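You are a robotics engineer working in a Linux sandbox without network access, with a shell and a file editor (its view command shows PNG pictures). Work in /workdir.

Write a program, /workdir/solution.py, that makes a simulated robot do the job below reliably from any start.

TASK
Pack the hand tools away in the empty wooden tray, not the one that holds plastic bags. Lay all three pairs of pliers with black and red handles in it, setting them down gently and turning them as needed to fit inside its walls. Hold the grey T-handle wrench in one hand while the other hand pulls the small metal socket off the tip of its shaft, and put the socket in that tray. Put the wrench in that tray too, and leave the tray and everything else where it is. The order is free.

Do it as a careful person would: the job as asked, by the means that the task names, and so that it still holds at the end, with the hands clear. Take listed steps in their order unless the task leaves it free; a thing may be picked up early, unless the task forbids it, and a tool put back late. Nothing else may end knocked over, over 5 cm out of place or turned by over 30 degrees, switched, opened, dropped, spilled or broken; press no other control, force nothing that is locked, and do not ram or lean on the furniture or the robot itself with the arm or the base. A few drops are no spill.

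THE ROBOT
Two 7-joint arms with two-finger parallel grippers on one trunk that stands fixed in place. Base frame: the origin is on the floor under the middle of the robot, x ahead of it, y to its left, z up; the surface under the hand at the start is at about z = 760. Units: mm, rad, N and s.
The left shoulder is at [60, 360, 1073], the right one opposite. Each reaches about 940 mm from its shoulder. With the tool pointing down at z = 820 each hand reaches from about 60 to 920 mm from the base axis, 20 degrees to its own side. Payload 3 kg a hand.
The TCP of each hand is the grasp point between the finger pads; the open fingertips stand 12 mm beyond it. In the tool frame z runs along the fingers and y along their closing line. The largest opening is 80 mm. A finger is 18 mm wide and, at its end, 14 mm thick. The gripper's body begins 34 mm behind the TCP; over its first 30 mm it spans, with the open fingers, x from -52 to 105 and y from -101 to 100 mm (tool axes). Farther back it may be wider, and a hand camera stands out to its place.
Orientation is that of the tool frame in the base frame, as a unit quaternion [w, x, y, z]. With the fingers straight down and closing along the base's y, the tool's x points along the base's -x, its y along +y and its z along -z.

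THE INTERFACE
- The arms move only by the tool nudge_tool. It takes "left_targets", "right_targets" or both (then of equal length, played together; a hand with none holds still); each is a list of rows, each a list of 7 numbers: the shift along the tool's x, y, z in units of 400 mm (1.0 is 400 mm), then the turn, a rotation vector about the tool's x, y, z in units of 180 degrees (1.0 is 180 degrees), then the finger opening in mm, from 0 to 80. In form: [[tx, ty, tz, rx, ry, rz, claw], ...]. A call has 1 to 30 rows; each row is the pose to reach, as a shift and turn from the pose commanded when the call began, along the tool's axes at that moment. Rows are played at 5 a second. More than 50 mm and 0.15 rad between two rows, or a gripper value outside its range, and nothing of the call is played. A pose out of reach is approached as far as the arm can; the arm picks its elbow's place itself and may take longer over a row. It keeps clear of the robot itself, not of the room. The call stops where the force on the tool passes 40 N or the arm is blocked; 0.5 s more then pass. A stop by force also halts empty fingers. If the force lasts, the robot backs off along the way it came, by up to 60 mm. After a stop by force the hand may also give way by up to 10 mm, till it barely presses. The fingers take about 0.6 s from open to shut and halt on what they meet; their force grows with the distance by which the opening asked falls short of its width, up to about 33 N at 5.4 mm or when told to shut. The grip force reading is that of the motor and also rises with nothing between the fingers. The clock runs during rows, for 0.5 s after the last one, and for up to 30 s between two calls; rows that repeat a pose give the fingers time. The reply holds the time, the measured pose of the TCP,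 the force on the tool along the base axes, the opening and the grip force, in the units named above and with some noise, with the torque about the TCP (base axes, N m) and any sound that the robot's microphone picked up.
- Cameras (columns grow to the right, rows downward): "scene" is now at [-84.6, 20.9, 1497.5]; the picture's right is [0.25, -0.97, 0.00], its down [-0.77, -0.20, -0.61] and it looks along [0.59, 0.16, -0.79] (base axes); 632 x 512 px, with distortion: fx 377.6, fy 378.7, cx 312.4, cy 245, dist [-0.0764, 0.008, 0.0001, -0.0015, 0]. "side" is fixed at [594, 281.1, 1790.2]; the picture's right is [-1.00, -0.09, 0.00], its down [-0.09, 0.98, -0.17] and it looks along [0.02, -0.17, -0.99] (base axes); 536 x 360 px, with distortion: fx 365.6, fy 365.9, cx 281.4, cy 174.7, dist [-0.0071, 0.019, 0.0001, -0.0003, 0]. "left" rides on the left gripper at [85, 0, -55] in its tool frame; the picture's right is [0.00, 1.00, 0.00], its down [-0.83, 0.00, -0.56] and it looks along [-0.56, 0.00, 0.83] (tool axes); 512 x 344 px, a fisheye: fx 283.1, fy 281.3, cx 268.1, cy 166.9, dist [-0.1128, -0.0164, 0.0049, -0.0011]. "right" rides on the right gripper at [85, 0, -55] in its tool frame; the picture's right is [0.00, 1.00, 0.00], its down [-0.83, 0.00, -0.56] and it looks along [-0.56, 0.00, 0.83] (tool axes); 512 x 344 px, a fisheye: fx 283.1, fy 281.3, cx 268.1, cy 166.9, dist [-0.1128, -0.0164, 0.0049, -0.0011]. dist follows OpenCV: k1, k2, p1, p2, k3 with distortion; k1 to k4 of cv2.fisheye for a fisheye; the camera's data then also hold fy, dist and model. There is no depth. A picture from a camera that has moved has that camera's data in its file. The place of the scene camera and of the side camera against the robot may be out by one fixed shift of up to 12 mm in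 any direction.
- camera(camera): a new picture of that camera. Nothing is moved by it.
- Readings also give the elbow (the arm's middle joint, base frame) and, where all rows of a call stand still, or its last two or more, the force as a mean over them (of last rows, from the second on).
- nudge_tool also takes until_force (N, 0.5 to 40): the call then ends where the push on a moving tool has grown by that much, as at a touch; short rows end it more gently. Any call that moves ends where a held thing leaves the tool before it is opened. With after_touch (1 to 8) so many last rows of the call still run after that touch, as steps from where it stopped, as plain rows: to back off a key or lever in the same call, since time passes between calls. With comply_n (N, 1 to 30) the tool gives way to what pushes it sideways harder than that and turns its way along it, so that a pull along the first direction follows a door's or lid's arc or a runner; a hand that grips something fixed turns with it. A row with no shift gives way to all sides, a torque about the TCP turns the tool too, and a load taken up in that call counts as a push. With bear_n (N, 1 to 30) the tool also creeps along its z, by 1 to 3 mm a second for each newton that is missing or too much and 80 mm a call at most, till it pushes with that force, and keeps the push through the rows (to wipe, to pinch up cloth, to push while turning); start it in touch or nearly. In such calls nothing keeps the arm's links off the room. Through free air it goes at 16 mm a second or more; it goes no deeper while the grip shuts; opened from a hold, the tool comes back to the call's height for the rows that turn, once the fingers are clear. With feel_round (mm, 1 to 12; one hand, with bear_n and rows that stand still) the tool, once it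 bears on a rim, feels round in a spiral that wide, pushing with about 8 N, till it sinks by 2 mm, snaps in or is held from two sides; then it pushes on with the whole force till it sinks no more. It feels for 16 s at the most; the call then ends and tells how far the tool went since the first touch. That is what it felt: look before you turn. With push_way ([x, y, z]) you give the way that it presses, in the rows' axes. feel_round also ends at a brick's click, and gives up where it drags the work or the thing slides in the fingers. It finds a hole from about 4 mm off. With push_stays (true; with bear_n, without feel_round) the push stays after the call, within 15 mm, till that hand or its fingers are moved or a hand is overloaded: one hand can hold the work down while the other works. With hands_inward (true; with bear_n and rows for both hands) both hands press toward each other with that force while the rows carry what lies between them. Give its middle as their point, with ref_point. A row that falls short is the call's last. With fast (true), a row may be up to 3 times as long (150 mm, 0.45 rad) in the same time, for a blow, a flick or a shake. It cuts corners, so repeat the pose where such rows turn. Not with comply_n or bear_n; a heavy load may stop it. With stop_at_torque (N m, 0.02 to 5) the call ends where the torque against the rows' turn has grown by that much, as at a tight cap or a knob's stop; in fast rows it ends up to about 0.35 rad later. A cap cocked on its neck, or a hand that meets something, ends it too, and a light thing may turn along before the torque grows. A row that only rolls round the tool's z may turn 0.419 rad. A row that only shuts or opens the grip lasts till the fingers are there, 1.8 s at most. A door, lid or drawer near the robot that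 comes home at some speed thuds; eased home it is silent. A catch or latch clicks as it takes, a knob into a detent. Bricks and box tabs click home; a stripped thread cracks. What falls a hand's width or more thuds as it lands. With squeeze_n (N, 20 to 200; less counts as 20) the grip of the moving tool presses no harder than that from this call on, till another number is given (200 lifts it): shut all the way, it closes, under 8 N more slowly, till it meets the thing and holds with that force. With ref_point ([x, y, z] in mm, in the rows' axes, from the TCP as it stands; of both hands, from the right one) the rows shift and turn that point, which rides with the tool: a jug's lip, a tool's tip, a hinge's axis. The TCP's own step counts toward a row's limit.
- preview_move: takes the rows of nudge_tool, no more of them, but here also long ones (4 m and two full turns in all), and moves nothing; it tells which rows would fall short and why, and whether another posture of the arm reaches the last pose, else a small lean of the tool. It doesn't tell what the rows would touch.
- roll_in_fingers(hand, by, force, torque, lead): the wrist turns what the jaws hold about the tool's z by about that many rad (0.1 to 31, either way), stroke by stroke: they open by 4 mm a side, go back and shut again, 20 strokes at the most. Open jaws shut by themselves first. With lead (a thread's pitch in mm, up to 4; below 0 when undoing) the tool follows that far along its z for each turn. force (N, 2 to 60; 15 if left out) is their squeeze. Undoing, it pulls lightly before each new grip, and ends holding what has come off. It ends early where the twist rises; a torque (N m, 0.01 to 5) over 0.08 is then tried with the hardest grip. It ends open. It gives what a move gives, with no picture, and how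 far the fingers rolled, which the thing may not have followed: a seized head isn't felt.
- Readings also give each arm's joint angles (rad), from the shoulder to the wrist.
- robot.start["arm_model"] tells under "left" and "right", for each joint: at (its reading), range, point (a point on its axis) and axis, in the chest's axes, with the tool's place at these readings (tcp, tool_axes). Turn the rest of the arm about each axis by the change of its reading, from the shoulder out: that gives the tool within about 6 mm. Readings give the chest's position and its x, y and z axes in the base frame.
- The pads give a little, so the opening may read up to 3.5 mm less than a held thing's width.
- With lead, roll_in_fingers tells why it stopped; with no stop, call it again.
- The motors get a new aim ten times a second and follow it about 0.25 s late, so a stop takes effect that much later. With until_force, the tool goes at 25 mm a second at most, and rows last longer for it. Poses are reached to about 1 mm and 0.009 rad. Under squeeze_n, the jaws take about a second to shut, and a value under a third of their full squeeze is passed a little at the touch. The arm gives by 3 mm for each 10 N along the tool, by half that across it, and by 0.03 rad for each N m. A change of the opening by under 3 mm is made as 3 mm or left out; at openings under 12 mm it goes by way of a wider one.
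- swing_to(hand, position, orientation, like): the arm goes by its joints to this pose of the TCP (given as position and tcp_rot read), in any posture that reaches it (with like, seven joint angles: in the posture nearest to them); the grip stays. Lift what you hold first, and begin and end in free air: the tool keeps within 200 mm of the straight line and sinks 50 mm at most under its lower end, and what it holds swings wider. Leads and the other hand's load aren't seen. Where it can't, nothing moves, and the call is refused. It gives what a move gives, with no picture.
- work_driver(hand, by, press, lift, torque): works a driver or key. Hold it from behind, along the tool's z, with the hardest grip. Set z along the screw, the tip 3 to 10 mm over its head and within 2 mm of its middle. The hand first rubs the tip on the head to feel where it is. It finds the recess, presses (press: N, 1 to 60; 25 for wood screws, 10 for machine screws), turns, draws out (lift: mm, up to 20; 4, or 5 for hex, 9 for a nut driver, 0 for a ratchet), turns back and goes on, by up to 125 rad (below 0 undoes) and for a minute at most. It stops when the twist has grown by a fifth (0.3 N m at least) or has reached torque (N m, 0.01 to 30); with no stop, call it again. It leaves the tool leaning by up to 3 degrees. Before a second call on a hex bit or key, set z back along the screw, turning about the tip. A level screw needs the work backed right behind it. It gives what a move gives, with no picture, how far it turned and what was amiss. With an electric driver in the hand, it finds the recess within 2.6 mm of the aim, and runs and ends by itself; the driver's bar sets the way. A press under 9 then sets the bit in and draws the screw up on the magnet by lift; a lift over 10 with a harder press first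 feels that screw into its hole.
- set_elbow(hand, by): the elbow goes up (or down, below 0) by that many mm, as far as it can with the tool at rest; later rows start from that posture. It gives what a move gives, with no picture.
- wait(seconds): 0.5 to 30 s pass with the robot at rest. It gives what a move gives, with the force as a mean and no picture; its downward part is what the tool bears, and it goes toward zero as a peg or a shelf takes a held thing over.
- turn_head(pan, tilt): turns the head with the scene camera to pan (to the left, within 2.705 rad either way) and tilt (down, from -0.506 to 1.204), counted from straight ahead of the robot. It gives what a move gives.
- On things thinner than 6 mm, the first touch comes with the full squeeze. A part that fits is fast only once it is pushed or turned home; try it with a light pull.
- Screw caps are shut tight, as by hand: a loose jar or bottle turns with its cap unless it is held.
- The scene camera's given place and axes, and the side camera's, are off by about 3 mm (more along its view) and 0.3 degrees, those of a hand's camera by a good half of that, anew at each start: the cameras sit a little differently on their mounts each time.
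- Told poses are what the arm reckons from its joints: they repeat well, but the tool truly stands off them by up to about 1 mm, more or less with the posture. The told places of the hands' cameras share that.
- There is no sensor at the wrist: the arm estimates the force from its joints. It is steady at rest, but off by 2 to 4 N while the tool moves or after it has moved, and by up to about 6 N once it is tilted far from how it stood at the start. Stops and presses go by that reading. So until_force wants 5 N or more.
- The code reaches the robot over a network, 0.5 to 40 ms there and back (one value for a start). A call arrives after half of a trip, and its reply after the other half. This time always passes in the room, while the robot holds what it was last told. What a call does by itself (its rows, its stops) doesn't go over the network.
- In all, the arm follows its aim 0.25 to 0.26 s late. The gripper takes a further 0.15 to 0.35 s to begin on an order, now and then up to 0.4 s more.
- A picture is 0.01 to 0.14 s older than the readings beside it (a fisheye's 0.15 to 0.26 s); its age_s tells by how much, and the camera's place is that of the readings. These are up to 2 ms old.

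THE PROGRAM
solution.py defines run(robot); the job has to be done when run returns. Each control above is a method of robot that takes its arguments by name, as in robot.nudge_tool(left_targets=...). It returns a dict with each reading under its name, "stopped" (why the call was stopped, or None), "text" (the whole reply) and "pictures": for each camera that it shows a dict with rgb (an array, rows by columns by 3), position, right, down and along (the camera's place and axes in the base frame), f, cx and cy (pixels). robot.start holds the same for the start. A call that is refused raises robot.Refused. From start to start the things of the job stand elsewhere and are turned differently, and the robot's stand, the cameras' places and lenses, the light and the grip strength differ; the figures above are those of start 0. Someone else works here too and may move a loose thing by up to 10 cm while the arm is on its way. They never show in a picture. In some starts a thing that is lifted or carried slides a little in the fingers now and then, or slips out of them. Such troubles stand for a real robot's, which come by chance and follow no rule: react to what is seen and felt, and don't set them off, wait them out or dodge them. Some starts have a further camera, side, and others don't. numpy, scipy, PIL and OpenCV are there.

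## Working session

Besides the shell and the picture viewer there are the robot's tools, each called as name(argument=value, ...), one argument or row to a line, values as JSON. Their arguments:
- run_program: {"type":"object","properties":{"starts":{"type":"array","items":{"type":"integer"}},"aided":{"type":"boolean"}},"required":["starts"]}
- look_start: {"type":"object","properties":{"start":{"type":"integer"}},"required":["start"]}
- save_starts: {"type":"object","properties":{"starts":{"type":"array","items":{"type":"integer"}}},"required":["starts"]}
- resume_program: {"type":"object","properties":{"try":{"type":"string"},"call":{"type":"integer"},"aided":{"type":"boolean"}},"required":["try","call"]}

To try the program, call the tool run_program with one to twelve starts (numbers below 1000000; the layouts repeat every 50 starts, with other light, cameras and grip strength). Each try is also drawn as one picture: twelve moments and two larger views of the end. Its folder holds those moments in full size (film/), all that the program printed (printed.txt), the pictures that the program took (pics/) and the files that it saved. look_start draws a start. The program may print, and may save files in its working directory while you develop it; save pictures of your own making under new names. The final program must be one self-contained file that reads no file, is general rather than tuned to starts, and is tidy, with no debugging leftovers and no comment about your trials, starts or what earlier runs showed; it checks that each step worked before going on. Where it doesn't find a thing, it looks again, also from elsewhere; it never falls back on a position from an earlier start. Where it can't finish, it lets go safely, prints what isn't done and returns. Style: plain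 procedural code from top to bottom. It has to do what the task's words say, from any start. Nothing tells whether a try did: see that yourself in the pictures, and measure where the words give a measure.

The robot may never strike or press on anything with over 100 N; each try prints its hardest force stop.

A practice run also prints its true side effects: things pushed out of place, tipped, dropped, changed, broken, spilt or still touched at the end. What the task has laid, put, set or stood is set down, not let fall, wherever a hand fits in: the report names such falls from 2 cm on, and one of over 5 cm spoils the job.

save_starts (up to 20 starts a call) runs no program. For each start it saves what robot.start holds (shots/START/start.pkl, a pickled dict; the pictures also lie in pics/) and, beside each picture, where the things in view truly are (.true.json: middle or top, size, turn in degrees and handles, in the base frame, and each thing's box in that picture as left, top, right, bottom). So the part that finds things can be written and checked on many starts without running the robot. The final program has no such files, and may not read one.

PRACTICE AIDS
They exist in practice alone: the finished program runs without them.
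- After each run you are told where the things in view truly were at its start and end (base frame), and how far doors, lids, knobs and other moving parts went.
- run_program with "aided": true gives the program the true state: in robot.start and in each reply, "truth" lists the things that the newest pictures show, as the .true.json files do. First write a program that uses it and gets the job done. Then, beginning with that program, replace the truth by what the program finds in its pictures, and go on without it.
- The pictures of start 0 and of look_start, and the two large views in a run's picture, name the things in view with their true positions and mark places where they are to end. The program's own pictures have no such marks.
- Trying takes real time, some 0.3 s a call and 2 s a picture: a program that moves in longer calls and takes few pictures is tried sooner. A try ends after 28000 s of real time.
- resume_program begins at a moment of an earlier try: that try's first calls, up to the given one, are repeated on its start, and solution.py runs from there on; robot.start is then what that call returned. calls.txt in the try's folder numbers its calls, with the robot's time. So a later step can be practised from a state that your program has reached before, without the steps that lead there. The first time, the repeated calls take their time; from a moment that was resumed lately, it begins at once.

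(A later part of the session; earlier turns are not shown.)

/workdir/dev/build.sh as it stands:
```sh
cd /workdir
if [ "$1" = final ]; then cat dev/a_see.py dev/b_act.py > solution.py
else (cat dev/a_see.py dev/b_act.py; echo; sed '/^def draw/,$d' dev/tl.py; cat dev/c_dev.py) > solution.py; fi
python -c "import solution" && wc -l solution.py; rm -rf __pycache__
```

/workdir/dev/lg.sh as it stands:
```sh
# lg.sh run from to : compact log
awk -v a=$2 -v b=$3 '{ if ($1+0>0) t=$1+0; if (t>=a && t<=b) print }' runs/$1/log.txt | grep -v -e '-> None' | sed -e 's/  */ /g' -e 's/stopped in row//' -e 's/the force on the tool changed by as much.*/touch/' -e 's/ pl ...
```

resume_program(
  try="014_start17",
  call=54,
  aided=true,
)

```text
start 17: the program ran to its end; ended at 188 s after 62 calls; force stops 0; side effects: none; picture: runs/016_start17/film.png
truly, at the start (base frame, mm): long-nose pliers middle [744.0, -40.0, 782.0], turned -5.0 degrees; large wooden tray top [779.0, 374.0, 764.0], turned 68.0 degrees; flat-nose pliers middle [745.0, -29.0, 767.0], turned 0.0 degrees; small end pliers middle [707.0, -74.0, 767.0], turned 11.0 degrees; t-handle wrench middle [661.0, 33.0, 772.0], turned -80.0 degrees; large wooden tray middle [779.0, 374.0, 785.0], turned 68.0 degrees; buffing pad middle [510.0, 280.0, 775.0], turned -80.0 degrees; fretboard balm tin lid middle [510.0, 170.0, 780.0], turned -90.0 degrees; wax tin lid middle [390.0, 270.0, 780.0], turned -90.0 degrees; fretboard balm tin middle [510.0, 170.0, 771.0], turned -90.0 degrees; wax tin middle [390.0, 270.0, 771.0], turned -90.0 degrees; waxing pad middle [380.0, 170.0, 775.0], turned -80.0 degrees; neck volume shaft middle [416.0, -157.0, 815.0], turned to 0.0 degrees (shut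 0.0, open 300.0); bridge volume shaft middle [413.0, -118.0, 813.0], turned to 0.0 degrees (shut 0.0, open 300.0); electric guitar middle [485.0, -457.0, 812.0], turned -118.0 degrees; pickup switch middle [396.0, -184.0, 821.0], turned to -0.0 degrees (shut -20.0, open 20.0)
truly, at the end (base frame, mm): long-nose pliers middle [706.0, 404.0, 771.0], turned 69.0 degrees; large wooden tray top [779.0, 374.0, 764.0], turned 68.0 degrees; flat-nose pliers middle [779.0, 393.0, 771.0], turned -36.0 degrees; small end pliers middle [707.0, -74.0, 767.0], turned 11.0 degrees; t-handle wrench middle [661.0, 33.0, 772.0], turned -80.0 degrees; large wooden tray middle [779.0, 374.0, 785.0], turned 68.0 degrees; parts box lid middle [410.0, -570.0, 805.0], turned to -0.0 degrees (shut 0.0, open 170.0); parts box clip middle [366.0, -529.0, 782.0], turned to -0.0 degrees (shut 0.0, open 80.0); parts box middle [408.0, -568.0, 773.0], turned -133.0 degrees; wax tin lid middle [390.0, 270.0, 780.0], turned -90.0 degrees; wax tin middle [390.0, 270.0, 771.0], turned -90.0 degrees; buffing pad middle [510.0, 280.0, 775.0], turned -80.0 degrees; electric guitar middle [485.0, -457.0, 812.0], turned -118.0 degrees; pickup switch middle [396.0, -184.0, 821.0], turned to -0.0 degrees (shut -20.0, open 20.0); foam neck rest middle [532.0, -720.0, 786.0], turned -86.0 degrees; neck tone shaft middle [374.0, -159.0, 815.0], turned to 0.0 degrees (shut 0.0, open 300.0)
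truly, parts that move: neck volume shaft turns from 0 (shut) to 300 (open) degrees: 0 at the start, 0 to 0 on the way, 0 at the end; bridge volume shaft turns from 0 (shut) to 300 (open) degrees: 0 at the start, 0 to 0 on the way, 0 at the end; pickup switch turns from -20 (shut) to 20 (open) degrees: -0 at the start, -0 to -0 on the way, -0 at the end; small end pliers handle turns from 0 (shut) to 32 (open) degrees: 0 at the start, 0 to 0 on the way, 0 at the end; long-nose pliers handle turns from 0 (shut) to 32 (open) degrees: -0 at the start, -0 to 0.4 on the way, 0.3 at the end; neck tone shaft turns from 0 (shut) to 300 (open) degrees: 0 at the start, 0 to 0 on the way, 0 at the end; bridge tone shaft turns from 0 (shut) to 300 (open) degrees: 0 at the start, 0 to 0 on the way, 0 at the end; flat-nose pliers handle turns from 0 (shut) to 32 (open) degrees: 0 at the start, 0 to 0.1 on the way, 0 at the end
The flat-nose pliers slipped out of the left hand.
Not done: the socket is still on the wrench.
```

```bash
cd /workdir; sh dev/lg.sh 016_start17 0 260 | cut -c1-150
```

```text
 88.3 > survey (long-nose flat-nose small wrench)
 97.1 find [0, 1] missing ['long-nose', 'flat-nose'] 
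 small 0.68 [729 -66 767.4|10 0 0 0] err [-0.1 -1.4 0.4] y-1 p0 r0 o0 
 wrench 0.59 [709 41 772.3|9 -3 -1 0] err [1.2 -0.5 -1.1] y-1 p-3 r-1 o0
 105.8 find [2, 3] missing [] 
 long-n 0.57 [704 423 767.4|69 0 0 1] err [3.8 1.7 -3.6] y-0 p0 r0 o0 
 flat-n 0.55 [818 317 767.4|328 0 0 0] err [5.2 0.2 -3.6] y0 p0 r0 o-0 
 wrench 0.47 [709 43 772.5|12 -3 0 0] err [1.2 1.5 -1.0] y2 p-3 r0 o0 
 small 0.36 [729 -65 767.4|10 0 0 0] err no truth
 105.8 tray [0, 1, 2, 3] ('[780 373 810.0|158 0 0 0]', '0.65', '[0.9 -0.8 0.0] y0 p0 r0 o0')
 105.8 survey -> {'wrench', 'small', 'long-nose', 'flat-nose'}
 112.1 tray [4, 5] ('[780 374 810.0|158 0 0 0]', '0.81', '[0.6 -0.5 0.0] y0 p0 r0 o0')
 112.1 > pack flat-nose
 117.8 find [6, 7] missing [] 
 long-n 0.86 [702 422 771.4|69 0 0 1] err [1.7 1.4 0.4] y-0 p0 r0 o1 
 flat-n 0.84 [813 317 771.4|327 0 0 0] err [0.2 0.1 0.4] y-1 p0 r0 o-0
 117.8 > slide_clear left flat-nose
 117.8 way_out flat-nose -> [0.7 0.7 0. ]
 127.2 feel_down left [816 320 785.8|-48 0 -0] -> 0.80
 130.3 pull [841 344 786.0|-48 0 -0] [-2.5, -2.1, 5.9] [0.5, 2.5, -1.2] 0.0 80.0
 136.1 find [8, 9] missing [] 
 long-n 0.90 [702 422 771.4|68 0 0 2] err [2.0 1.3 0.4] y-1 p0 r0 o1 
 flat-n 0.86 [838 341 771.4|328 0 0 0] err [1.1 -0.2 0.4] y-0 p0 r0 o0
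 136.1 > grasp left flat-nose [838 341 771.4|328 0 0 0] (2 0 0 7.50)
 139.8 fit flat-n [10] 0.95 [838 341 771.4|328 0 0 0] -> [838 341 771.4|328 0 0 1] err [0.7 -0.0 0.4] y-0 p0 r0 o1
 146.5 feel_down left [839 340 778.9|328 0 -0] -> 0.90
 147.8 nudge left [839 340 779.8|-33 0 -0] F [1.2, 0.9, -1.2] gap 15.7 49.1 
 147.8 grasp -> True
 149.2 nudge left [840 340 834.3|-33 0 -0] F [0.2, 0.1, -0.3] gap 0.0 37.3  5 (left hand): the held thing left the tool; the commanded pose is now the
 153.4 find [11, 12] missing [] 
 flat-n 0.91 [843 340 771.4|328 0 0 0] err [0.8 0.3 0.4] y-0 p0 r0 o0 
 long-n 0.53 [702 423 771.4|68 0 0 2] err [2.3 1.8 0.4] y-1 p0 r0 o2
 153.4 > grasp left flat-nose [843 340 771.4|328 0 0 0] (2 0 0 7.50)
 157.2 fit flat-n [13] 0.96 [843 340 771.4|328 0 0 0] -> [843 340 771.4|327 0 0 1] err [1.1 -0.0 0.4] y-1 p0 r0 o1
 163.8 feel_down left [845 339 778.9|327 0 -0] -> 0.10
 165.2 nudge left [845 339 778.9|-33 -0 0] F [-0.2, 0.4, -1.6] gap 15.4 49.2 
 165.2 grasp -> True
 167.3 fit flat-n [14] 0.97 [843 339 850.9|-33 0 0 1] -> [844 340 850.9|-31 0 0 0] err [2.4 -0.3 -0.1] y-0 p0 r0 o0
 167.3 > lay_in_tray 
 167.3 plan_tray flat-nose -> [810 380 0.0|323 0 0] cpu 2.3
 170.9 fit flat-n [15] 0.97 [810 381 850.5|-36 -0 0 0] -> [810 381 850.5|-36 -2 0 1] err [2.9 -1.0 0.5] y0 p-2 r0 o1
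 170.9 tray_still_there (view) -> True
 178.1 nudge left [810 380 779.1|-37 -0 0] F [-0.6, 0.3, 0.1] gap 15.4 49.1  8 (left hand): touch
 178.1 feel_down left [810 380 775.9|323 0 0] -> 3.20
 179.4 nudge left [810 380 779.0|-37 -0 0] F [-0.7, 0.3, -0.1] gap 28.5 0.0 
 185.0 find [16, 17] missing [] 
 long-n 0.93 [703 422 771.4|68 0 0 3] err [2.6 1.0 0.4] y-1 p0 r0 o2 
 flat-n 0.88 [809 382 771.4|324 0 0 0] err [2.2 -0.0 0.4] y-0 p0 r0 o0
```

```bash
cd /workdir; sh dev/build.sh; sh dev/build.sh final; cp solution.py dev/good_016.py; sh dev/build.sh
```

```text
1277 solution.py
1172 solution.py
1277 solution.py
```

run_program(
  starts=[21,17,23,24,25,26,27,28],
  aided=true,
)

```text
start 21: the program ran to its end; ended at 453 s after 252 calls; force stops 0; side effects: none; picture: runs/017_start21/film.png
truly, at the start (base frame, mm): long-nose pliers middle [694.0, -140.0, 782.0], turned -5.0 degrees; large wooden tray top [694.0, 224.0, 764.0], turned 158.0 degrees; flat-nose pliers middle [695.0, -129.0, 767.0], turned 0.0 degrees; small end pliers middle [657.0, -174.0, 767.0], turned 11.0 degrees; t-handle wrench middle [611.0, -67.0, 772.0], turned -80.0 degrees; large wooden tray middle [694.0, 224.0, 785.0], turned 158.0 degrees; bridge volume shaft middle [363.0, -218.0, 813.0], turned to 0.0 degrees (shut 0.0, open 300.0); neck volume shaft middle [366.0, -257.0, 815.0], turned to 0.0 degrees (shut 0.0, open 300.0); pickup switch middle [346.0, -284.0, 821.0], turned to -0.0 degrees (shut -20.0, open 20.0); nut socket middle [501.0, -88.0, 769.0], turned -80.0 degrees; bridge tone shaft middle [322.0, -217.0, 813.0], turned to 0.0 degrees (shut 0.0, open 300.0); buffing pad middle [460.0, 180.0, 775.0], turned -80.0 degrees; neck tone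 shaft middle [324.0, -259.0, 815.0], turned to 0.0 degrees (shut 0.0, open 300.0); fretboard balm tin lid middle [460.0, 70.0, 780.0], turned -90.0 degrees; small end pliers handle middle [648.0, -162.0, 767.0], turned to 0.0 degrees (shut 0.0, open 32.0); electric guitar middle [435.0, -557.0, 812.0], turned -118.0 degrees
truly, at the end (base frame, mm): long-nose pliers middle [662.0, 152.0, 771.0], turned 160.0 degrees; large wooden tray top [694.0, 224.0, 764.0], turned 158.0 degrees; flat-nose pliers middle [718.0, 302.0, 771.0], turned 38.0 degrees; small end pliers middle [739.0, 263.0, 771.0], turned -142.0 degrees; t-handle wrench middle [715.0, 260.0, 774.0], turned 144.0 degrees; large wooden tray middle [694.0, 224.0, 785.0], turned 158.0 degrees; electric guitar middle [435.0, -557.0, 812.0], turned -118.0 degrees; pickup switch middle [346.0, -284.0, 821.0], turned to -0.0 degrees (shut -20.0, open 20.0); parts box lid middle [360.0, -670.0, 805.0], turned to -0.0 degrees (shut 0.0, open 170.0); parts box clip middle [316.0, -629.0, 782.0], turned to -0.0 degrees (shut 0.0, open 80.0); neck volume shaft middle [366.0, -257.0, 815.0], turned to 0.0 degrees (shut 0.0, open 300.0); neck tone shaft middle [324.0, -259.0, 815.0], turned to 0.0 degrees (shut 0.0, open 300.0); parts box middle [358.0, -668.0, 773.0], turned -133.0 degrees; bridge volume shaft middle [363.0, -218.0, 813.0], turned to 0.0 degrees (shut 0.0, open 300.0); bridge tone shaft middle [322.0, -217.0, 813.0], turned to 0.0 degrees (shut 0.0, open 300.0); wax tin lid middle [340.0, 170.0, 780.0], turned -90.0 degrees
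truly, parts that move: bridge volume shaft turns from 0 (shut) to 300 (open) degrees: 0 at the start, 0 to 0 on the way, 0 at the end; neck volume shaft turns from 0 (shut) to 300 (open) degrees: 0 at the start, 0 to 0 on the way, 0 at the end; pickup switch turns from -20 (shut) to 20 (open) degrees: -0 at the start, -0 to -0 on the way, -0 at the end; bridge tone shaft turns from 0 (shut) to 300 (open) degrees: 0 at the start, 0 to 0 on the way, 0 at the end; neck tone shaft turns from 0 (shut) to 300 (open) degrees: 0 at the start, 0 to 0 on the way, 0 at the end; small end pliers handle turns from 0 (shut) to 32 (open) degrees: 0 at the start, 0 to 0 on the way, 0 at the end; long-nose pliers handle turns from 0 (shut) to 32 (open) degrees: -0 at the start, -0 to 0.1 on the way, 0 at the end; flat-nose pliers handle turns from 0 (shut) to 32 (open) degrees: 0 at the start, 0 to 0.1 on the way, 0 at the end
The small pliers slipped out of the left hand.
All tools are in the tray.

start 17: the program ran to its end; ended at 549 s after 312 calls; force stops 0; side effects: none; picture: runs/017_start17/film.png
truly, at the start (base frame, mm): long-nose pliers middle [744.0, -40.0, 782.0], turned -5.0 degrees; large wooden tray top [779.0, 374.0, 764.0], turned 68.0 degrees; flat-nose pliers middle [745.0, -29.0, 767.0], turned 0.0 degrees; small end pliers middle [707.0, -74.0, 767.0], turned 11.0 degrees; t-handle wrench middle [661.0, 33.0, 772.0], turned -80.0 degrees; large wooden tray middle [779.0, 374.0, 785.0], turned 68.0 degrees; buffing pad middle [510.0, 280.0, 775.0], turned -80.0 degrees; fretboard balm tin lid middle [510.0, 170.0, 780.0], turned -90.0 degrees; wax tin lid middle [390.0, 270.0, 780.0], turned -90.0 degrees; fretboard balm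 tin middle [510.0, 170.0, 771.0], turned -90.0 degrees; wax tin middle [390.0, 270.0, 771.0], turned -90.0 degrees; waxing pad middle [380.0, 170.0, 775.0], turned -80.0 degrees; neck volume shaft middle [416.0, -157.0, 815.0], turned to 0.0 degrees (shut 0.0, open 300.0); bridge volume shaft middle [413.0, -118.0, 813.0], turned to 0.0 degrees (shut 0.0, open 300.0); electric guitar middle [485.0, -457.0, 812.0], turned -118.0 degrees; pickup switch middle [396.0, -184.0, 821.0], turned to -0.0 degrees (shut -20.0, open 20.0)
truly, at the end (base frame, mm): long-nose pliers middle [859.0, 348.0, 771.0], turned -112.0 degrees; large wooden tray top [779.0, 374.0, 764.0], turned 68.0 degrees; flat-nose pliers middle [708.0, 380.0, 771.0], turned 143.0 degrees; small end pliers middle [769.0, 420.0, 771.0], turned -172.0 degrees; t-handle wrench middle [756.0, 382.0, 774.0], turned -111.0 degrees; large wooden tray middle [779.0, 374.0, 785.0], turned 68.0 degrees; parts box lid middle [410.0, -570.0, 805.0], turned to -0.0 degrees (shut 0.0, open 170.0); parts box clip middle [366.0, -529.0, 782.0], turned to -0.0 degrees (shut 0.0, open 80.0); parts box middle [408.0, -568.0, 773.0], turned -133.0 degrees; wax tin lid middle [390.0, 270.0, 780.0], turned -90.0 degrees; wax tin middle [390.0, 270.0, 771.0], turned -90.0 degrees; buffing pad middle [510.0, 280.0, 775.0], turned -80.0 degrees; electric guitar middle [485.0, -457.0, 812.0], turned -118.0 degrees; pickup switch middle [396.0, -184.0, 821.0], turned to -0.0 degrees (shut -20.0, open 20.0); foam neck rest middle [532.0, -720.0, 786.0], turned -86.0 degrees; neck tone shaft middle [374.0, -159.0, 815.0], turned to 0.0 degrees (shut 0.0, open 300.0)
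truly, parts that move: neck volume shaft turns from 0 (shut) to 300 (open) degrees: 0 at the start, 0 to 0 on the way, 0 at the end; bridge volume shaft turns from 0 (shut) to 300 (open) degrees: 0 at the start, 0 to 0 on the way, 0 at the end; pickup switch turns from -20 (shut) to 20 (open) degrees: -0 at the start, -0 to -0 on the way, -0 at the end; small end pliers handle turns from 0 (shut) to 32 (open) degrees: 0 at the start, 0 to 0 on the way, 0 at the end; long-nose pliers handle turns from 0 (shut) to 32 (open) degrees: -0 at the start, -0 to -0 on the way, 0 at the end; neck tone shaft turns from 0 (shut) to 300 (open) degrees: 0 at the start, 0 to 0 on the way, 0 at the end; bridge tone shaft turns from 0 (shut) to 300 (open) degrees: 0 at the start, 0 to 0 on the way, 0 at the end; flat-nose pliers handle turns from 0 (shut) to 32 (open) degrees: 0 at the start, 0 to 0.2 on the way, 0 at the end
The flat-nose pliers slipped out of the left hand.
The flat-nose pliers slipped out of the right hand.
The flat-nose pliers slipped out of the left hand.
The small pliers slipped out of the left hand.
All tools are in the tray.

start 23: the program ran to its end; ended at 277 s after 160 calls; force stops 0; side effects: none; picture: runs/017_start23/film.png
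truly, at the start (base frame, mm): long-nose pliers middle [694.0, -40.0, 782.0], turned -5.0 degrees; large wooden tray top [797.0, 321.0, 764.0], turned 175.0 degrees; flat-nose pliers middle [695.0, -29.0, 767.0], turned 0.0 degrees; small end pliers middle [657.0, -74.0, 767.0], turned 11.0 degrees; t-handle wrench middle [611.0, 33.0, 772.0], turned -80.0 degrees; large wooden tray middle [797.0, 321.0, 785.0], turned 175.0 degrees; buffing pad middle [460.0, 280.0, 775.0], turned -80.0 degrees; fretboard balm tin lid middle [460.0, 170.0, 780.0], turned -90.0 degrees; fretboard balm tin middle [460.0, 170.0, 771.0], turned -90.0 degrees; wax tin lid middle [340.0, 270.0, 780.0], turned -90.0 degrees; wax tin middle [340.0, 270.0, 771.0], turned -90.0 degrees; neck volume shaft middle [366.0, -157.0, 815.0], turned to 0.0 degrees (shut 0.0, open 300.0); bridge volume shaft middle [363.0, -118.0, 813.0], turned to 0.0 degrees (shut 0.0, open 300.0); pickup switch middle [346.0, -184.0, 821.0], turned to -0.0 degrees (shut -20.0, open 20.0); electric guitar middle [435.0, -457.0, 812.0], turned -118.0 degrees; waxing pad middle [330.0, 170.0, 775.0], turned -80.0 degrees
truly, at the end (base frame, mm): long-nose pliers middle [795.0, 234.0, 771.0], turned 25.0 degrees; large wooden tray top [797.0, 321.0, 764.0], turned 175.0 degrees; flat-nose pliers middle [770.0, 395.0, 771.0], turned -81.0 degrees; small end pliers middle [838.0, 401.0, 771.0], turned -125.0 degrees; t-handle wrench middle [805.0, 363.0, 774.0], turned 174.0 degrees; large wooden tray middle [797.0, 321.0, 785.0], turned 175.0 degrees; parts box lid middle [360.0, -570.0, 805.0], turned to -0.0 degrees (shut 0.0, open 170.0); parts box clip middle [316.0, -529.0, 782.0], turned to -0.0 degrees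 (shut 0.0, open 80.0); parts box middle [358.0, -568.0, 773.0], turned -133.0 degrees; wax tin lid middle [340.0, 270.0, 780.0], turned -90.0 degrees; buffing pad middle [460.0, 280.0, 775.0], turned -80.0 degrees; wax tin middle [340.0, 270.0, 771.0], turned -90.0 degrees; electric guitar middle [435.0, -457.0, 812.0], turned -118.0 degrees; foam neck rest middle [482.0, -720.0, 786.0], turned -86.0 degrees; pickup switch middle [346.0, -184.0, 821.0], turned to -0.0 degrees (shut -20.0, open 20.0); straight jack plug middle [604.0, -635.0, 765.0], turned 106.0 degrees
truly, parts that move: neck volume shaft turns from 0 (shut) to 300 (open) degrees: 0 at the start, 0 to 0 on the way, 0 at the end; bridge volume shaft turns from 0 (shut) to 300 (open) degrees: 0 at the start, 0 to 0 on the way, 0 at the end; pickup switch turns from -20 (shut) to 20 (open) degrees: -0 at the start, -0 to -0 on the way, -0 at the end; neck tone shaft turns from 0 (shut) to 300 (open) degrees: 0 at the start, 0 to 0 on the way, 0 at the end; bridge tone shaft turns from 0 (shut) to 300 (open) degrees: 0 at the start, 0 to 0 on the way, 0 at the end; small end pliers handle turns from 0 (shut) to 32 (open) degrees: 0 at the start, 0 to 0 on the way, 0 at the end; long-nose pliers handle turns from 0 (shut) to 32 (open) degrees: -0 at the start, -0 to -0 on the way, 0 at the end; flat-nose pliers handle turns from 0 (shut) to 32 (open) degrees: 0 at the start, 0 to 0 on the way, 0 at the end
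All tools are in the tray.

start 24: the program ran to its end; ended at 287 s after 173 calls; force stops 0; side effects: none; picture: runs/017_start24/film.png
truly, at the start (base frame, mm): long-nose pliers middle [644.0, -90.0, 782.0], turned -5.0 degrees; large wooden tray top [705.0, 206.0, 764.0], turned 87.0 degrees; flat-nose pliers middle [645.0, -79.0, 767.0], turned 0.0 degrees; small end pliers middle [607.0, -124.0, 767.0], turned 11.0 degrees; t-handle wrench middle [561.0, -17.0, 772.0], turned -80.0 degrees; large wooden tray middle [705.0, 206.0, 785.0], turned 87.0 degrees; empty plastic bag middle [703.0, -167.0, 764.0], its own corners [[737.0, -63.0, 766.0], [613.0, -224.0, 766.0], [676.0, -270.0, 760.0], [795.0, -118.0, 769.0]], 91% lying open; small end pliers handle middle [598.0, -112.0, 767.0], turned to 0.0 degrees (shut 0.0, open 32.0); long-nose pliers handle middle [627.0, -63.0, 782.0], turned to -0.0 degrees (shut 0.0, open 32.0); rag middle [705.0, -309.0, 769.0], its own corners [[725.0, -338.0, 774.0], [653.0, -274.0, 773.0], [719.0, -368.0, 782.0], [770.0, -289.0, 761.0]], 40% lying open; flat-nose pliers handle middle [628.0, -59.0, 767.0], turned to 0.0 degrees (shut 0.0, open 32.0); drill direction switch middle [747.0, -480.0, 928.0], slid to -4.0 (shut -4.0, open 4.0); bottle cap middle [861.0, -399.0, 864.0], turned -90.0 degrees; steel rule middle [629.0, -354.0, 760.0], turned -117.0 degrees; buffing pad middle [410.0, 230.0, 775.0], turned -80.0 degrees; cross-head screwdriver middle [688.0, -414.0, 770.0], turned -8.0 degrees
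truly, at the end (base frame, mm): long-nose pliers middle [624.0, 186.0, 771.0], turned -19.0 degrees; large wooden tray top [705.0, 206.0, 764.0], turned 87.0 degrees; flat-nose pliers middle [686.0, 226.0, 771.0], turned -18.0 degrees; small end pliers middle [751.0, 234.0, 771.0], turned -33.0 degrees; t-handle wrench middle [756.0, 199.0, 774.0], turned -93.0 degrees; large wooden tray middle [705.0, 206.0, 785.0], turned 87.0 degrees; parts box lid middle [310.0, -620.0, 805.0], turned to -0.0 degrees (shut 0.0, open 170.0); parts box clip middle [266.0, -579.0, 782.0], turned to -0.0 degrees (shut 0.0, open 80.0); electric guitar middle [385.0, -507.0, 812.0], turned -118.0 degrees; parts box middle [308.0, -618.0, 773.0], turned -133.0 degrees; pickup switch middle [296.0, -234.0, 821.0], turned to -0.0 degrees (shut -20.0, open 20.0); neck volume shaft middle [316.0, -207.0, 815.0], turned to 0.0 degrees (shut 0.0, open 300.0); buffing pad middle [410.0, 230.0, 775.0], turned -80.0 degrees; neck tone shaft middle [274.0, -209.0, 815.0], turned to 0.0 degrees (shut 0.0, open 300.0); wax tin lid middle [290.0, 220.0, 780.0], turned -90.0 degrees; straight jack plug middle [554.0, -685.0, 765.0], turned 106.0 degrees
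truly, parts that move: small end pliers handle turns from 0 (shut) to 32 (open) degrees: 0 at the start, 0 to 0 on the way, 0 at the end; long-nose pliers handle turns from 0 (shut) to 32 (open) degrees: -0 at the start, -0 to -0 on the way, 0 at the end; flat-nose pliers handle turns from 0 (shut) to 32 (open) degrees: 0 at the start, 0 to 0 on the way, 0 at the end; drill direction switch slides from -4 (shut) to 4 (open) mm: -4 at the start, -4 to -4 on the way, -4 at the end; neck volume shaft turns from 0 (shut) to 300 (open) degrees: 0 at the start, 0 to 0 on the way, 0 at the end; bridge volume shaft turns from 0 (shut) to 300 (open) degrees: 0 at the start, 0 to 0 on the way, 0 at the end; parts box lid turns from 0 (shut) to 170 (open) degrees: -0 at the start, -0 to -0 on the way, -0 at the end; parts box clip turns from 0 (shut) to 80 (open) degrees: -0 at the start, -0 to -0 on the way, -0 at the end
The flat-nose pliers slipped out of the left hand.
All tools are in the tray.

start 25: the program ran to its end; ended at 301 s after 174 calls; force stops 0; side effects: none; picture: runs/017_start25/film.png
truly, at the start (base frame, mm): long-nose pliers middle [694.0, -40.0, 782.0], turned -5.0 degrees; large wooden tray top [651.0, 302.0, 764.0], turned -2.0 degrees; flat-nose pliers middle [695.0, -29.0, 767.0], turned 0.0 degrees; small end pliers middle [657.0, -74.0, 767.0], turned 11.0 degrees; t-handle wrench middle [611.0, 33.0, 772.0], turned -80.0 degrees; large wooden tray middle [651.0, 302.0, 785.0], turned -2.0 degrees; buffing pad middle [460.0, 280.0, 775.0], turned -80.0 degrees; fretboard balm tin lid middle [460.0, 170.0, 780.0], turned -90.0 degrees; fretboard balm tin middle [460.0, 170.0, 771.0], turned -90.0 degrees; wax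 tin lid middle [340.0, 270.0, 780.0], turned -90.0 degrees; wax tin middle [340.0, 270.0, 771.0], turned -90.0 degrees; small end pliers handle middle [648.0, -62.0, 767.0], turned to 0.0 degrees (shut 0.0, open 32.0); long-nose pliers handle middle [677.0, -13.0, 782.0], turned to -0.0 degrees (shut 0.0, open 32.0); neck volume shaft middle [366.0, -157.0, 815.0], turned to 0.0 degrees (shut 0.0, open 300.0); waxing pad middle [330.0, 170.0, 775.0], turned -80.0 degrees; electric guitar middle [435.0, -457.0, 812.0], turned -118.0 degrees
truly, at the end (base frame, mm): long-nose pliers middle [657.0, 380.0, 771.0], turned -2.0 degrees; large wooden tray top [651.0, 302.0, 764.0], turned -2.0 degrees; flat-nose pliers middle [631.0, 286.0, 771.0], turned 73.0 degrees; small end pliers middle [685.0, 324.0, 771.0], turned -122.0 degrees; t-handle wrench middle [655.0, 252.0, 774.0], turned -180.0 degrees; large wooden tray middle [651.0, 302.0, 785.0], turned -2.0 degrees; parts box lid middle [360.0, -570.0, 805.0], turned to -0.0 degrees (shut 0.0, open 170.0); parts box clip middle [316.0, -529.0, 782.0], turned to -0.0 degrees (shut 0.0, open 80.0); parts box middle [358.0, -568.0, 773.0], turned -133.0 degrees; wax tin lid middle [340.0, 270.0, 780.0], turned -90.0 degrees; buffing pad middle [460.0, 280.0, 775.0], turned -80.0 degrees; wax tin middle [340.0, 270.0, 771.0], turned -90.0 degrees; electric guitar middle [435.0, -457.0, 812.0], turned -118.0 degrees; foam neck rest middle [482.0, -720.0, 786.0], turned -86.0 degrees; pickup switch middle [346.0, -184.0, 821.0], turned to -0.0 degrees (shut -20.0, open 20.0); long-nose pliers handle middle [639.0, 407.0, 771.0], turned to 0.0 degrees (shut 0.0, open 32.0)
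truly, parts that move: small end pliers handle turns from 0 (shut) to 32 (open) degrees: 0 at the start, 0 to 0 on the way, 0 at the end; long-nose pliers handle turns from 0 (shut) to 32 (open) degrees: -0 at the start, -0 to -0 on the way, 0 at the end; neck volume shaft turns from 0 (shut) to 300 (open) degrees: 0 at the start, 0 to 0 on the way, 0 at the end; bridge volume shaft turns from 0 (shut) to 300 (open) degrees: 0 at the start, 0 to 0 on the way, 0 at the end; flat-nose pliers handle turns from 0 (shut) to 32 (open) degrees: 0 at the start, 0 to 0 on the way, 0 at the end; pickup switch turns from -20 (shut) to 20 (open) degrees: -0 at the start, -0 to -0 on the way, -0 at the end; parts box lid turns from 0 (shut) to 170 (open) degrees: -0 at the start, -0 to -0 on the way, -0 at the end; parts box clip turns from 0 (shut) to 80 (open) degrees: -0 at the start, -0 to -0 on the way, -0 at the end
The flat-nose pliers slipped out of the left hand.
All tools are in the tray.

start 26: the program ran to its end; ended at 285 s after 163 calls; force stops 0; side effects: none; picture: runs/017_start26/film.png
truly, at the start (base frame, mm): long-nose pliers middle [744.0, -40.0, 782.0], turned -5.0 degrees; large wooden tray top [754.0, 391.0, 764.0], turned 1.0 degrees; flat-nose pliers middle [745.0, -29.0, 767.0], turned 0.0 degrees; small end pliers middle [707.0, -74.0, 767.0], turned 11.0 degrees; t-handle wrench middle [661.0, 33.0, 772.0], turned -80.0 degrees; large wooden tray middle [754.0, 391.0, 785.0], turned 1.0 degrees; buffing pad middle [510.0, 280.0, 775.0], turned -80.0 degrees; wax tin lid middle [390.0, 270.0, 780.0], turned -90.0 degrees; bridge volume shaft middle [413.0, -118.0, 813.0], turned to 0.0 degrees (shut 0.0, open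 300.0); fretboard balm tin lid middle [510.0, 170.0, 780.0], turned -90.0 degrees; bridge tone shaft middle [372.0, -117.0, 813.0], turned to 0.0 degrees (shut 0.0, open 300.0); wax tin middle [390.0, 270.0, 771.0], turned -90.0 degrees; neck volume shaft middle [416.0, -157.0, 815.0], turned to 0.0 degrees (shut 0.0, open 300.0); fretboard balm tin middle [510.0, 170.0, 771.0], turned -90.0 degrees; neck tone shaft middle [374.0, -159.0, 815.0], turned to 0.0 degrees (shut 0.0, open 300.0); pickup switch middle [396.0, -184.0, 821.0], turned to -0.0 degrees (shut -20.0, open 20.0)
truly, at the end (base frame, mm): long-nose pliers middle [774.0, 433.0, 771.0], turned 45.0 degrees; large wooden tray top [754.0, 391.0, 764.0], turned 1.0 degrees; flat-nose pliers middle [749.0, 500.0, 771.0], turned -164.0 degrees; small end pliers middle [720.0, 358.0, 771.0], turned -59.0 degrees; t-handle wrench middle [771.0, 346.0, 774.0], turned 166.0 degrees; large wooden tray middle [754.0, 391.0, 785.0], turned 1.0 degrees; parts box lid middle [410.0, -570.0, 805.0], turned to -0.0 degrees (shut 0.0, open 170.0); parts box clip middle [366.0, -529.0, 782.0], turned to -0.0 degrees (shut 0.0, open 80.0); parts box middle [408.0, -567.0, 773.0], turned -133.0 degrees; wax tin lid middle [390.0, 270.0, 780.0], turned -90.0 degrees; wax tin middle [390.0, 270.0, 771.0], turned -90.0 degrees; buffing pad middle [510.0, 280.0, 775.0], turned -80.0 degrees; electric guitar middle [485.0, -457.0, 812.0], turned -118.0 degrees; pickup switch middle [396.0, -184.0, 821.0], turned to -0.0 degrees (shut -20.0, open 20.0); foam neck rest middle [532.0, -720.0, 786.0], turned -86.0 degrees; neck tone shaft middle [374.0, -159.0, 815.0], turned to 0.0 degrees (shut 0.0, open 300.0)
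truly, parts that move: bridge volume shaft turns from 0 (shut) to 300 (open) degrees: 0 at the start, 0 to 0 on the way, 0 at the end; bridge tone shaft turns from 0 (shut) to 300 (open) degrees: 0 at the start, 0 to 0 on the way, 0 at the end; neck volume shaft turns from 0 (shut) to 300 (open) degrees: 0 at the start, 0 to 0 on the way, 0 at the end; neck tone shaft turns from 0 (shut) to 300 (open) degrees: 0 at the start, 0 to 0 on the way, 0 at the end; pickup switch turns from -20 (shut) to 20 (open) degrees: -0 at the start, -0 to -0 on the way, -0 at the end; long-nose pliers handle turns from 0 (shut) to 32 (open) degrees: -0 at the start, -0 to -0 on the way, 0 at the end; small end pliers handle turns from 0 (shut) to 32 (open) degrees: 0 at the start, 0 to 0 on the way, 0 at the end; flat-nose pliers handle turns from 0 (shut) to 32 (open) degrees: 0 at the start, 0 to 0 on the way, 0 at the end
All tools are in the tray.

start 27: the program ran to its end; ended at 282 s after 162 calls; force stops 0; side effects: none; picture: runs/017_start27/film.png
truly, at the start (base frame, mm): long-nose pliers middle [744.0, -40.0, 782.0], turned -5.0 degrees; large wooden tray top [741.0, 309.0, 764.0], turned 32.0 degrees; flat-nose pliers middle [745.0, -29.0, 767.0], turned 0.0 degrees; small end pliers middle [707.0, -74.0, 767.0], turned 11.0 degrees; t-handle wrench middle [661.0, 33.0, 772.0], turned -80.0 degrees; large wooden tray middle [741.0, 309.0, 785.0], turned 32.0 degrees; wax tin lid middle [390.0, 270.0, 780.0], turned -90.0 degrees; buffing pad middle [510.0, 280.0, 775.0], turned -80.0 degrees; wax tin middle [390.0, 270.0, 771.0], turned -90.0 degrees; small end pliers handle middle [698.0, -62.0, 767.0], turned to 0.0 degrees (shut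 0.0, open 32.0); fretboard balm tin lid middle [510.0, 170.0, 780.0], turned -90.0 degrees; long-nose pliers handle middle [727.0, -13.0, 782.0], turned to -0.0 degrees (shut 0.0, open 32.0); electric guitar middle [485.0, -457.0, 812.0], turned -118.0 degrees; waxing pad middle [380.0, 170.0, 775.0], turned -80.0 degrees; fretboard balm tin middle [510.0, 170.0, 771.0], turned -90.0 degrees; neck volume shaft middle [416.0, -157.0, 815.0], turned to 0.0 degrees (shut 0.0, open 300.0)
truly, at the end (base frame, mm): long-nose pliers middle [690.0, 398.0, 771.0], turned -149.0 degrees; large wooden tray top [741.0, 309.0, 764.0], turned 32.0 degrees; flat-nose pliers middle [739.0, 303.0, 771.0], turned 91.0 degrees; small end pliers middle [696.0, 322.0, 771.0], turned 92.0 degrees; t-handle wrench middle [773.0, 276.0, 774.0], turned -163.0 degrees; large wooden tray middle [741.0, 309.0, 785.0], turned 32.0 degrees; parts box lid middle [410.0, -570.0, 805.0], turned to -0.0 degrees (shut 0.0, open 170.0); parts box clip middle [366.0, -529.0, 782.0], turned to -0.0 degrees (shut 0.0, open 80.0); parts box middle [408.0, -568.0, 773.0], turned -133.0 degrees; wax tin lid middle [390.0, 270.0, 780.0], turned -90.0 degrees; wax tin middle [390.0, 270.0, 771.0], turned -90.0 degrees; buffing pad middle [510.0, 280.0, 775.0], turned -80.0 degrees; electric guitar middle [485.0, -457.0, 812.0], turned -118.0 degrees; pickup switch middle [396.0, -184.0, 821.0], turned to -0.0 degrees (shut -20.0, open 20.0); foam neck rest middle [532.0, -720.0, 786.0], turned -86.0 degrees; neck tone shaft middle [374.0, -159.0, 815.0], turned to 0.0 degrees (shut 0.0, open 300.0)
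truly, parts that move: small end pliers handle turns from 0 (shut) to 32 (open) degrees: 0 at the start, 0 to 0 on the way, 0 at the end; long-nose pliers handle turns from 0 (shut) to 32 (open) degrees: -0 at the start, -0 to -0 on the way, 0 at the end; neck volume shaft turns from 0 (shut) to 300 (open) degrees: 0 at the start, 0 to 0 on the way, 0 at the end; flat-nose pliers handle turns from 0 (shut) to 32 (open) degrees: 0 at the start, 0 to 0.1 on the way, 0.1 at the end; bridge volume shaft turns from 0 (shut) to 300 (open) degrees: 0 at the start, 0 to 0 on the way, 0 at the end; pickup switch turns from -20 (shut) to 20 (open) degrees: -0 at the start, -0 to -0 on the way, -0 at the end; neck tone shaft turns from 0 (shut) to 300 (open) degrees: 0 at the start, 0 to 0 on the way, 0 at the end; bridge tone shaft turns from 0 (shut) to 300 (open) degrees: 0 at the start, 0 to 0 on the way, 0 at the end
All tools are in the tray.

start 28: the program ran to its end; ended at 287 s after 162 calls; force stops 0; side effects: none; picture: runs/017_start28/film.png
truly, at the start (base frame, mm): long-nose pliers middle [644.0, -90.0, 782.0], turned -5.0 degrees; large wooden tray top [638.0, 347.0, 764.0], turned 155.0 degrees; flat-nose pliers middle [645.0, -79.0, 767.0], turned 0.0 degrees; small end pliers middle [607.0, -124.0, 767.0], turned 11.0 degrees; t-handle wrench middle [561.0, -17.0, 772.0], turned -80.0 degrees; large wooden tray middle [638.0, 347.0, 785.0], turned 155.0 degrees; bottle cap middle [861.0, -399.0, 864.0], turned -90.0 degrees; drill direction switch middle [747.0, -480.0, 928.0], slid to -4.0 (shut -4.0, open 4.0); drill clutch ring middle [801.0, -483.0, 958.0], turned to 0.0 degrees (shut 0.0, open 180.0); cordless drill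 middle [742.0, -484.0, 889.0], turned 91.0 degrees; drill trigger middle [766.0, -483.0, 911.0], slid to -0.0 (shut 0.0, open 7.0); rag middle [705.0, -309.0, 769.0], its own corners [[725.0, -338.0, 774.0], [653.0, -274.0, 773.0], [719.0, -368.0, 782.0], [770.0, -289.0, 761.0]], 40% lying open; empty plastic bag middle [703.0, -167.0, 764.0], its own corners [[737.0, -63.0, 766.0], [613.0, -224.0, 766.0], [676.0, -270.0, 760.0], [795.0, -118.0, 769.0]], 91% lying open; drill chuck middle [833.0, -482.0, 958.0], turned to 0.0 degrees (shut 0.0, open 360.0); small end pliers handle middle [598.0, -112.0, 767.0], turned to 0.0 degrees (shut 0.0, open 32.0); cross-head screwdriver middle [688.0, -414.0, 770.0], turned -8.0 degrees
truly, at the end (base frame, mm): long-nose pliers middle [670.0, 410.0, 771.0], turned -100.0 degrees; large wooden tray top [638.0, 347.0, 764.0], turned 155.0 degrees; flat-nose pliers middle [612.0, 373.0, 771.0], turned -99.0 degrees; small end pliers middle [645.0, 298.0, 771.0], turned -145.0 degrees; t-handle wrench middle [619.0, 301.0, 774.0], turned 155.0 degrees; large wooden tray middle [638.0, 347.0, 785.0], turned 155.0 degrees; parts box lid middle [310.0, -620.0, 805.0], turned to -0.0 degrees (shut 0.0, open 170.0); parts box clip middle [266.0, -579.0, 782.0], turned to -0.0 degrees (shut 0.0, open 80.0); electric guitar middle [385.0, -507.0, 812.0], turned -118.0 degrees; parts box middle [308.0, -618.0, 773.0], turned -133.0 degrees; pickup switch middle [296.0, -234.0, 821.0], turned to -0.0 degrees (shut -20.0, open 20.0); neck volume shaft middle [316.0, -207.0, 815.0], turned to 0.0 degrees (shut 0.0, open 300.0); buffing pad middle [410.0, 230.0, 775.0], turned -80.0 degrees; neck tone shaft middle [274.0, -209.0, 815.0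], turned to 0.0 degrees (shut 0.0, open 300.0); nut socket middle [568.0, 305.0, 772.0], turned 80.0 degrees; wax tin lid middle [290.0, 220.0, 780.0], turned -90.0 degrees
truly, parts that move: drill direction switch slides from -4 (shut) to 4 (open) mm: -4 at the start, -4 to -4 on the way, -4 at the end; drill clutch ring turns from 0 (shut) to 180 (open) degrees: 0 at the start, 0 to 0 on the way, 0 at the end; drill trigger slides from 0 (shut) to 7 (open) mm: -0 at the start, -0 to -0 on the way, -0 at the end; drill chuck turns from 0 (shut) to 360 (open) degrees: 0 at the start, 0 to 0 on the way, 0 at the end; small end pliers handle turns from 0 (shut) to 32 (open) degrees: 0 at the start, 0 to 0 on the way, 0 at the end; long-nose pliers handle turns from 0 (shut) to 32 (open) degrees: -0 at the start, -0 to -0 on the way, 0 at the end; flat-nose pliers handle turns from 0 (shut) to 32 (open) degrees: 0 at the start, 0 to 0 on the way, 0 at the end; parts box lid turns from 0 (shut) to 170 (open) degrees: -0 at the start, -0 to -0 on the way, -0 at the end
All tools are in the tray.
```

```bash
cd /workdir; python dev/summ.py 'runs/017_*'; grep -H "left the tool" runs/017*/log.txt | cut -c1-120; grep -c slide_clear runs/017*/log.txt; sh dev/lg.sh 017_start17 70 330 | grep -v -e 'find' -e ' err ' -e tray_still | cut -c1-130 | head -70
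```

```text
017_start17 down T0 T3 T0 t-2 T2 T-0 | short 9 miss 2 trayF 0 surv 1 slip 4 tb 0 | room 9/771 8/771 9/771 16/772 26/775 tip [0.6 0.4 2.8]
017_start21 down t1 T3 t2 T2 t-1 T1 t-2 T3 T-1 | short 0 miss 0 trayF 0 surv 1 slip 1 tb 0 | room 16/771 11/771 12/771 9/772 14/775 tip [1.6 2.9 3.0]
017_start23 down T-0 T0 T-0 t-1 T2 T0 | short 0 miss 0 trayF 0 surv 1 slip 0 tb 0 | room 10/771 11/771 5/771 25/772 16/775 tip [0.9 -3.2 0.3]
017_start24 down T-0 T-0 T0 t-1 T3 T-2 | short 0 miss 0 trayF 0 surv 1 slip 1 tb 0 | room 11/771 11/771 9/771 13/772 11/775 tip [-1.1 0.9 1.3]
017_start25 down T0 T0 T0 t1 T7 T-0 | short 0 miss 0 trayF 0 surv 1 slip 1 tb 0 | room 18/771 11/771 6/771 12/773 13/775 tip [-0.1 -5.5 4.6]
017_start26 down T-0 T-1 T1 t-1 T3 T-1 | short 0 miss 0 trayF 0 surv 1 slip 0 tb 0 | room 23/771 9/771 13/771 11/773 13/775 tip [-0.8 0.1 2.5]
017_start27 down T0 T-1 T-0 t-0 T2 T-1 | short 0 miss 0 trayF 0 surv 1 slip 0 tb 0 | room 10/771 11/771 7/771 11/773 13/775 tip [1.2 -0.5 3.4]
017_start28 down T0 T-0 T-1 t-1 T3 T-2 | short 0 miss 0 trayF 0 surv 1 slip 0 tb 0 | room 14/771 9/771 12/771 7/772 13/775 tip [0.7 2.1 2.4]
runs/017_start17/log.txt:  83.8     nudge left [777 -22 858.6|-1 5 -3] F [0.5, -0.4, 0.4] gap 0.0 36.4 stopped in row 8 
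runs/017_start17/log.txt: 108.6     nudge right [797 -26 850.0|2 4 2] F [-1.0, 2.6, -1.3] gap 0.0 37.9 stopped in row 7 
runs/017_start17/log.txt: 251.9     nudge left [709 326 857.9|-39 1 -0] F [-0.8, 1.2, 0.4] gap 0.0 34.2 stopped in row 1
runs/017_start17/log.txt: 327.9     nudge left [732 -65 820.3|11 0 -0] F [1.2, -1.1, -0.4] gap 0.0 37.9 stopped in row 4
runs/017_start21/log.txt: 214.8     nudge left [682 -163 841.5|11 4 -3] F [1.4, -0.3, -0.2] gap 0.0 29.6 stopped in row 
runs/017_start24/log.txt:  78.9     nudge left [675 -72 857.2|-0 -0 -0] F [0.9, 0.8, 0.6] gap 0.0 20.9 stopped in row 7 
runs/017_start25/log.txt:  84.2     nudge left [672 268 858.0|-104 -0 -0] F [0.0, 0.3, -1.6] gap 0.0 27.2 stopped in row
runs/017_start17/log.txt:8
runs/017_start21/log.txt:0
runs/017_start23/log.txt:0
runs/017_start24/log.txt:0
runs/017_start25/log.txt:0
runs/017_start26/log.txt:0
runs/017_start27/log.txt:0
runs/017_start28/log.txt:0
 70.1 > grasp left flat-nose [774 -21 767.4|360 0 0 0] (2 0 0 7.50)
 80.6 feel_down left [776 -21 774.9|359 5 -2] -> -0.10
 81.9 nudge left [777 -22 774.8|-1 5 -3] F [0.5, -1.7, -0.7] gap 15.4 49.1 
 81.9 grasp -> True
 83.8 nudge left [777 -22 858.6|-1 5 -3] F [0.5, -0.4, 0.4] gap 0.0 36.4  8 (left hand): the held thing left the tool; the command
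 92.6 > grasp right flat-nose [795 -24 767.4|3 0 0 0] (2 0 0 7.50)
 105.1 feel_down right [797 -26 774.9|2 4 2] -> 0.30
 106.8 nudge right [796 -25 775.2|2 4 2] F [-0.9, 1.6, 0.7] gap 15.7 49.4 
 106.8 grasp -> True
 108.6 nudge right [797 -26 850.0|2 4 2] F [-1.0, 2.6, -1.3] gap 0.0 37.9  7 (right hand): the held thing left the tool; the comma
 112.5 > slide_clear right flat-nose
 112.5 way_out flat-nose -> [0.3 1. 0. ]
 122.2 nudge right [810 -3 785.1|71 9 4] F [-0.4, -1.2, -0.9] gap 0.0 35.7  9 (right hand): touch
 122.2 feel_down right [809 -4 781.8|70 9 5] -> 3.30
 123.3 SHORT right [819 31 785.1|71 9 4] [813 2 784.4|72 9 4] [0.403, 1.449, 0.159, 0.487, -0.176, 1.035, -0.759]
 123.3 pull [813 2 784.4|72 9 4] [-0.4, 1.1, -0.5] [-0.3, -5.7, 5.6] 80.0 0.0
 125.5 SHORT right [813 2 858.0|72 9 4] [812 5 853.2|72 9 4] [0.384, 1.225, 0.162, 0.721, -0.175, 1.025, -0.75]
 134.2 > grasp left flat-nose [810 -0 767.4|21 0 0 1] (-65.80 0 0 7.50)
 144.1 nudge left [750 -22 798.5|20 -0 0] F [1.5, -0.9, 0.2] gap 64.0 0.1  12 (left hand): touch
 145.1 nudge left [750 -21 799.2|20 0 0] F [0.0, 0.4, 0.1] gap 64.0 0.0  2 (left hand): touch
 145.1 feel_down left [750 -21 774.9|21 0 -0] -> 24.30
 145.1 grasp -> False
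 161.1 > slide_clear left flat-nose
 161.1 way_out flat-nose -> [0.3 1. 0. ]
 172.3 feel_down left [811 3 781.8|-70 10 -5] -> 2.00
 175.4 pull [821 34 783.7|-71 10 -5] [-1.4, -3.7, 5.8] [-0.6, 1.6, -2.6] 0.0 80.0
 177.5 SHORT left [821 34 858.0|-71 10 -5] [822 37 853.1|-72 9 -5] [0.344, 1.136, 0.108, 0.885, -0.105, 0.942, -0.817]
 193.0 > grasp left flat-nose [823 34 767.4|35 0 0 0] (-65.80 0 3.14 7.50)
 203.5 nudge left [768 -4 798.4|-144 0 -0] F [0.3, -1.1, 0.0] gap 63.7 0.1  13 (left hand): touch
 204.6 nudge left [768 -4 798.4|-144 0 -0] F [0.6, -1.6, -0.6] gap 63.7 0.1  3 (left hand): touch
 204.6 feel_down left [768 -4 774.9|216 0 -0] -> 23.50
 204.6 grasp -> False
 212.0 > slide_clear left flat-nose
 212.0 way_out flat-nose -> [-0.3 1. 0. ]
 222.0 feel_down left [821 39 781.8|-68 8 -4] -> 2.10
 225.1 pull [814 70 782.8|-68 9 -4] [1.8, -3.4, 7.0] [-0.6, 0.1, -1.3] 0.0 80.0
 227.2 SHORT left [814 70 858.0|-68 9 -4] [812 72 851.8|-69 8 -3] [0.337, 1.026, 0.045, 1.077, -0.045, 0.88, -0.81]
 231.7 > grasp left flat-nose [813 70 767.4|58 0 0 0] (2 0 3.44 7.50)
 243.6 feel_down left [814 72 774.9|255 4 -1] -> -0.70
 244.9 nudge left [814 72 774.4|-105 3 -1] F [0.0, -0.5, -1.2] gap 15.4 49.5 
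 244.9 grasp -> True
 247.0 > lay_in_tray 
 247.0 plan_tray flat-nose -> [682 392 0.0|338 0 0] cpu 2.1
 251.9 nudge left [709 326 857.9|-39 1 -0] F [-0.8, 1.2, 0.4] gap 0.0 34.2  11 (left hand): the held thing left the tool; the comm
 251.9 > lay_on_table left
 255.0 > slide_clear left flat-nose
 255.0 way_out flat-nose -> [-0.3 -1. 0. ]
 266.2 feel_down left [726 283 781.8|-112 0 -0] -> 1.10
 269.3 pull [719 250 782.0|-111 0 -0] [0.5, 2.4, 8.1] [-1.4, 1.0, 0.2] 0.0 80.0
 271.4 SHORT left [719 250 858.0|-111 0 -0] [717 249 852.4|-112 -0 -0] [0.017, 0.639, 0.168, 1.745, -0.136, 0.771, -1.696]
 277.7 > grasp left flat-nose [718 252 767.4|135 0 0 0] (2 0 3.14 7.50)
 288.3 feel_down left [716 254 774.9|315 0 -0] -> 2.60
 289.6 nudge left [716 254 777.4|-45 0 0] F [-1.2, 0.3, -2.1] gap 15.4 48.7 
 289.6 grasp -> True
 291.7 > lay_in_tray 
 291.7 plan_tray flat-nose -> [678 392 0.0|323 0 0] cpu 2.1
 302.4 nudge left [678 392 781.6|-37 0 -0] F [1.6, 1.8, 1.2] gap 15.4 48.6  6 (left hand): touch
 302.4 feel_down left [678 392 775.9|323 0 0] -> 5.70
 303.7 nudge left [678 392 781.6|-37 0 -0] F [1.4, 1.8, 0.8] gap 28.2 0.0 
 309.2 > pack small
 314.2 > grasp left small [730 -65 767.4|10 0 0 0] (2 0 0 7.50)
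 324.8 feel_down left [732 -64 774.9|11 0 -0] -> 0.20
 326.6 nudge left [732 -64 775.1|11 0 -0] F [1.9, -0.7, -0.4] gap 15.4 49.1 
 326.6 grasp -> True
 327.9 nudge left [732 -65 820.3|11 0 -0] F [1.2, -1.1, -0.4] gap 0.0 37.9  4 (left hand): the held thing left the tool; the comma
```

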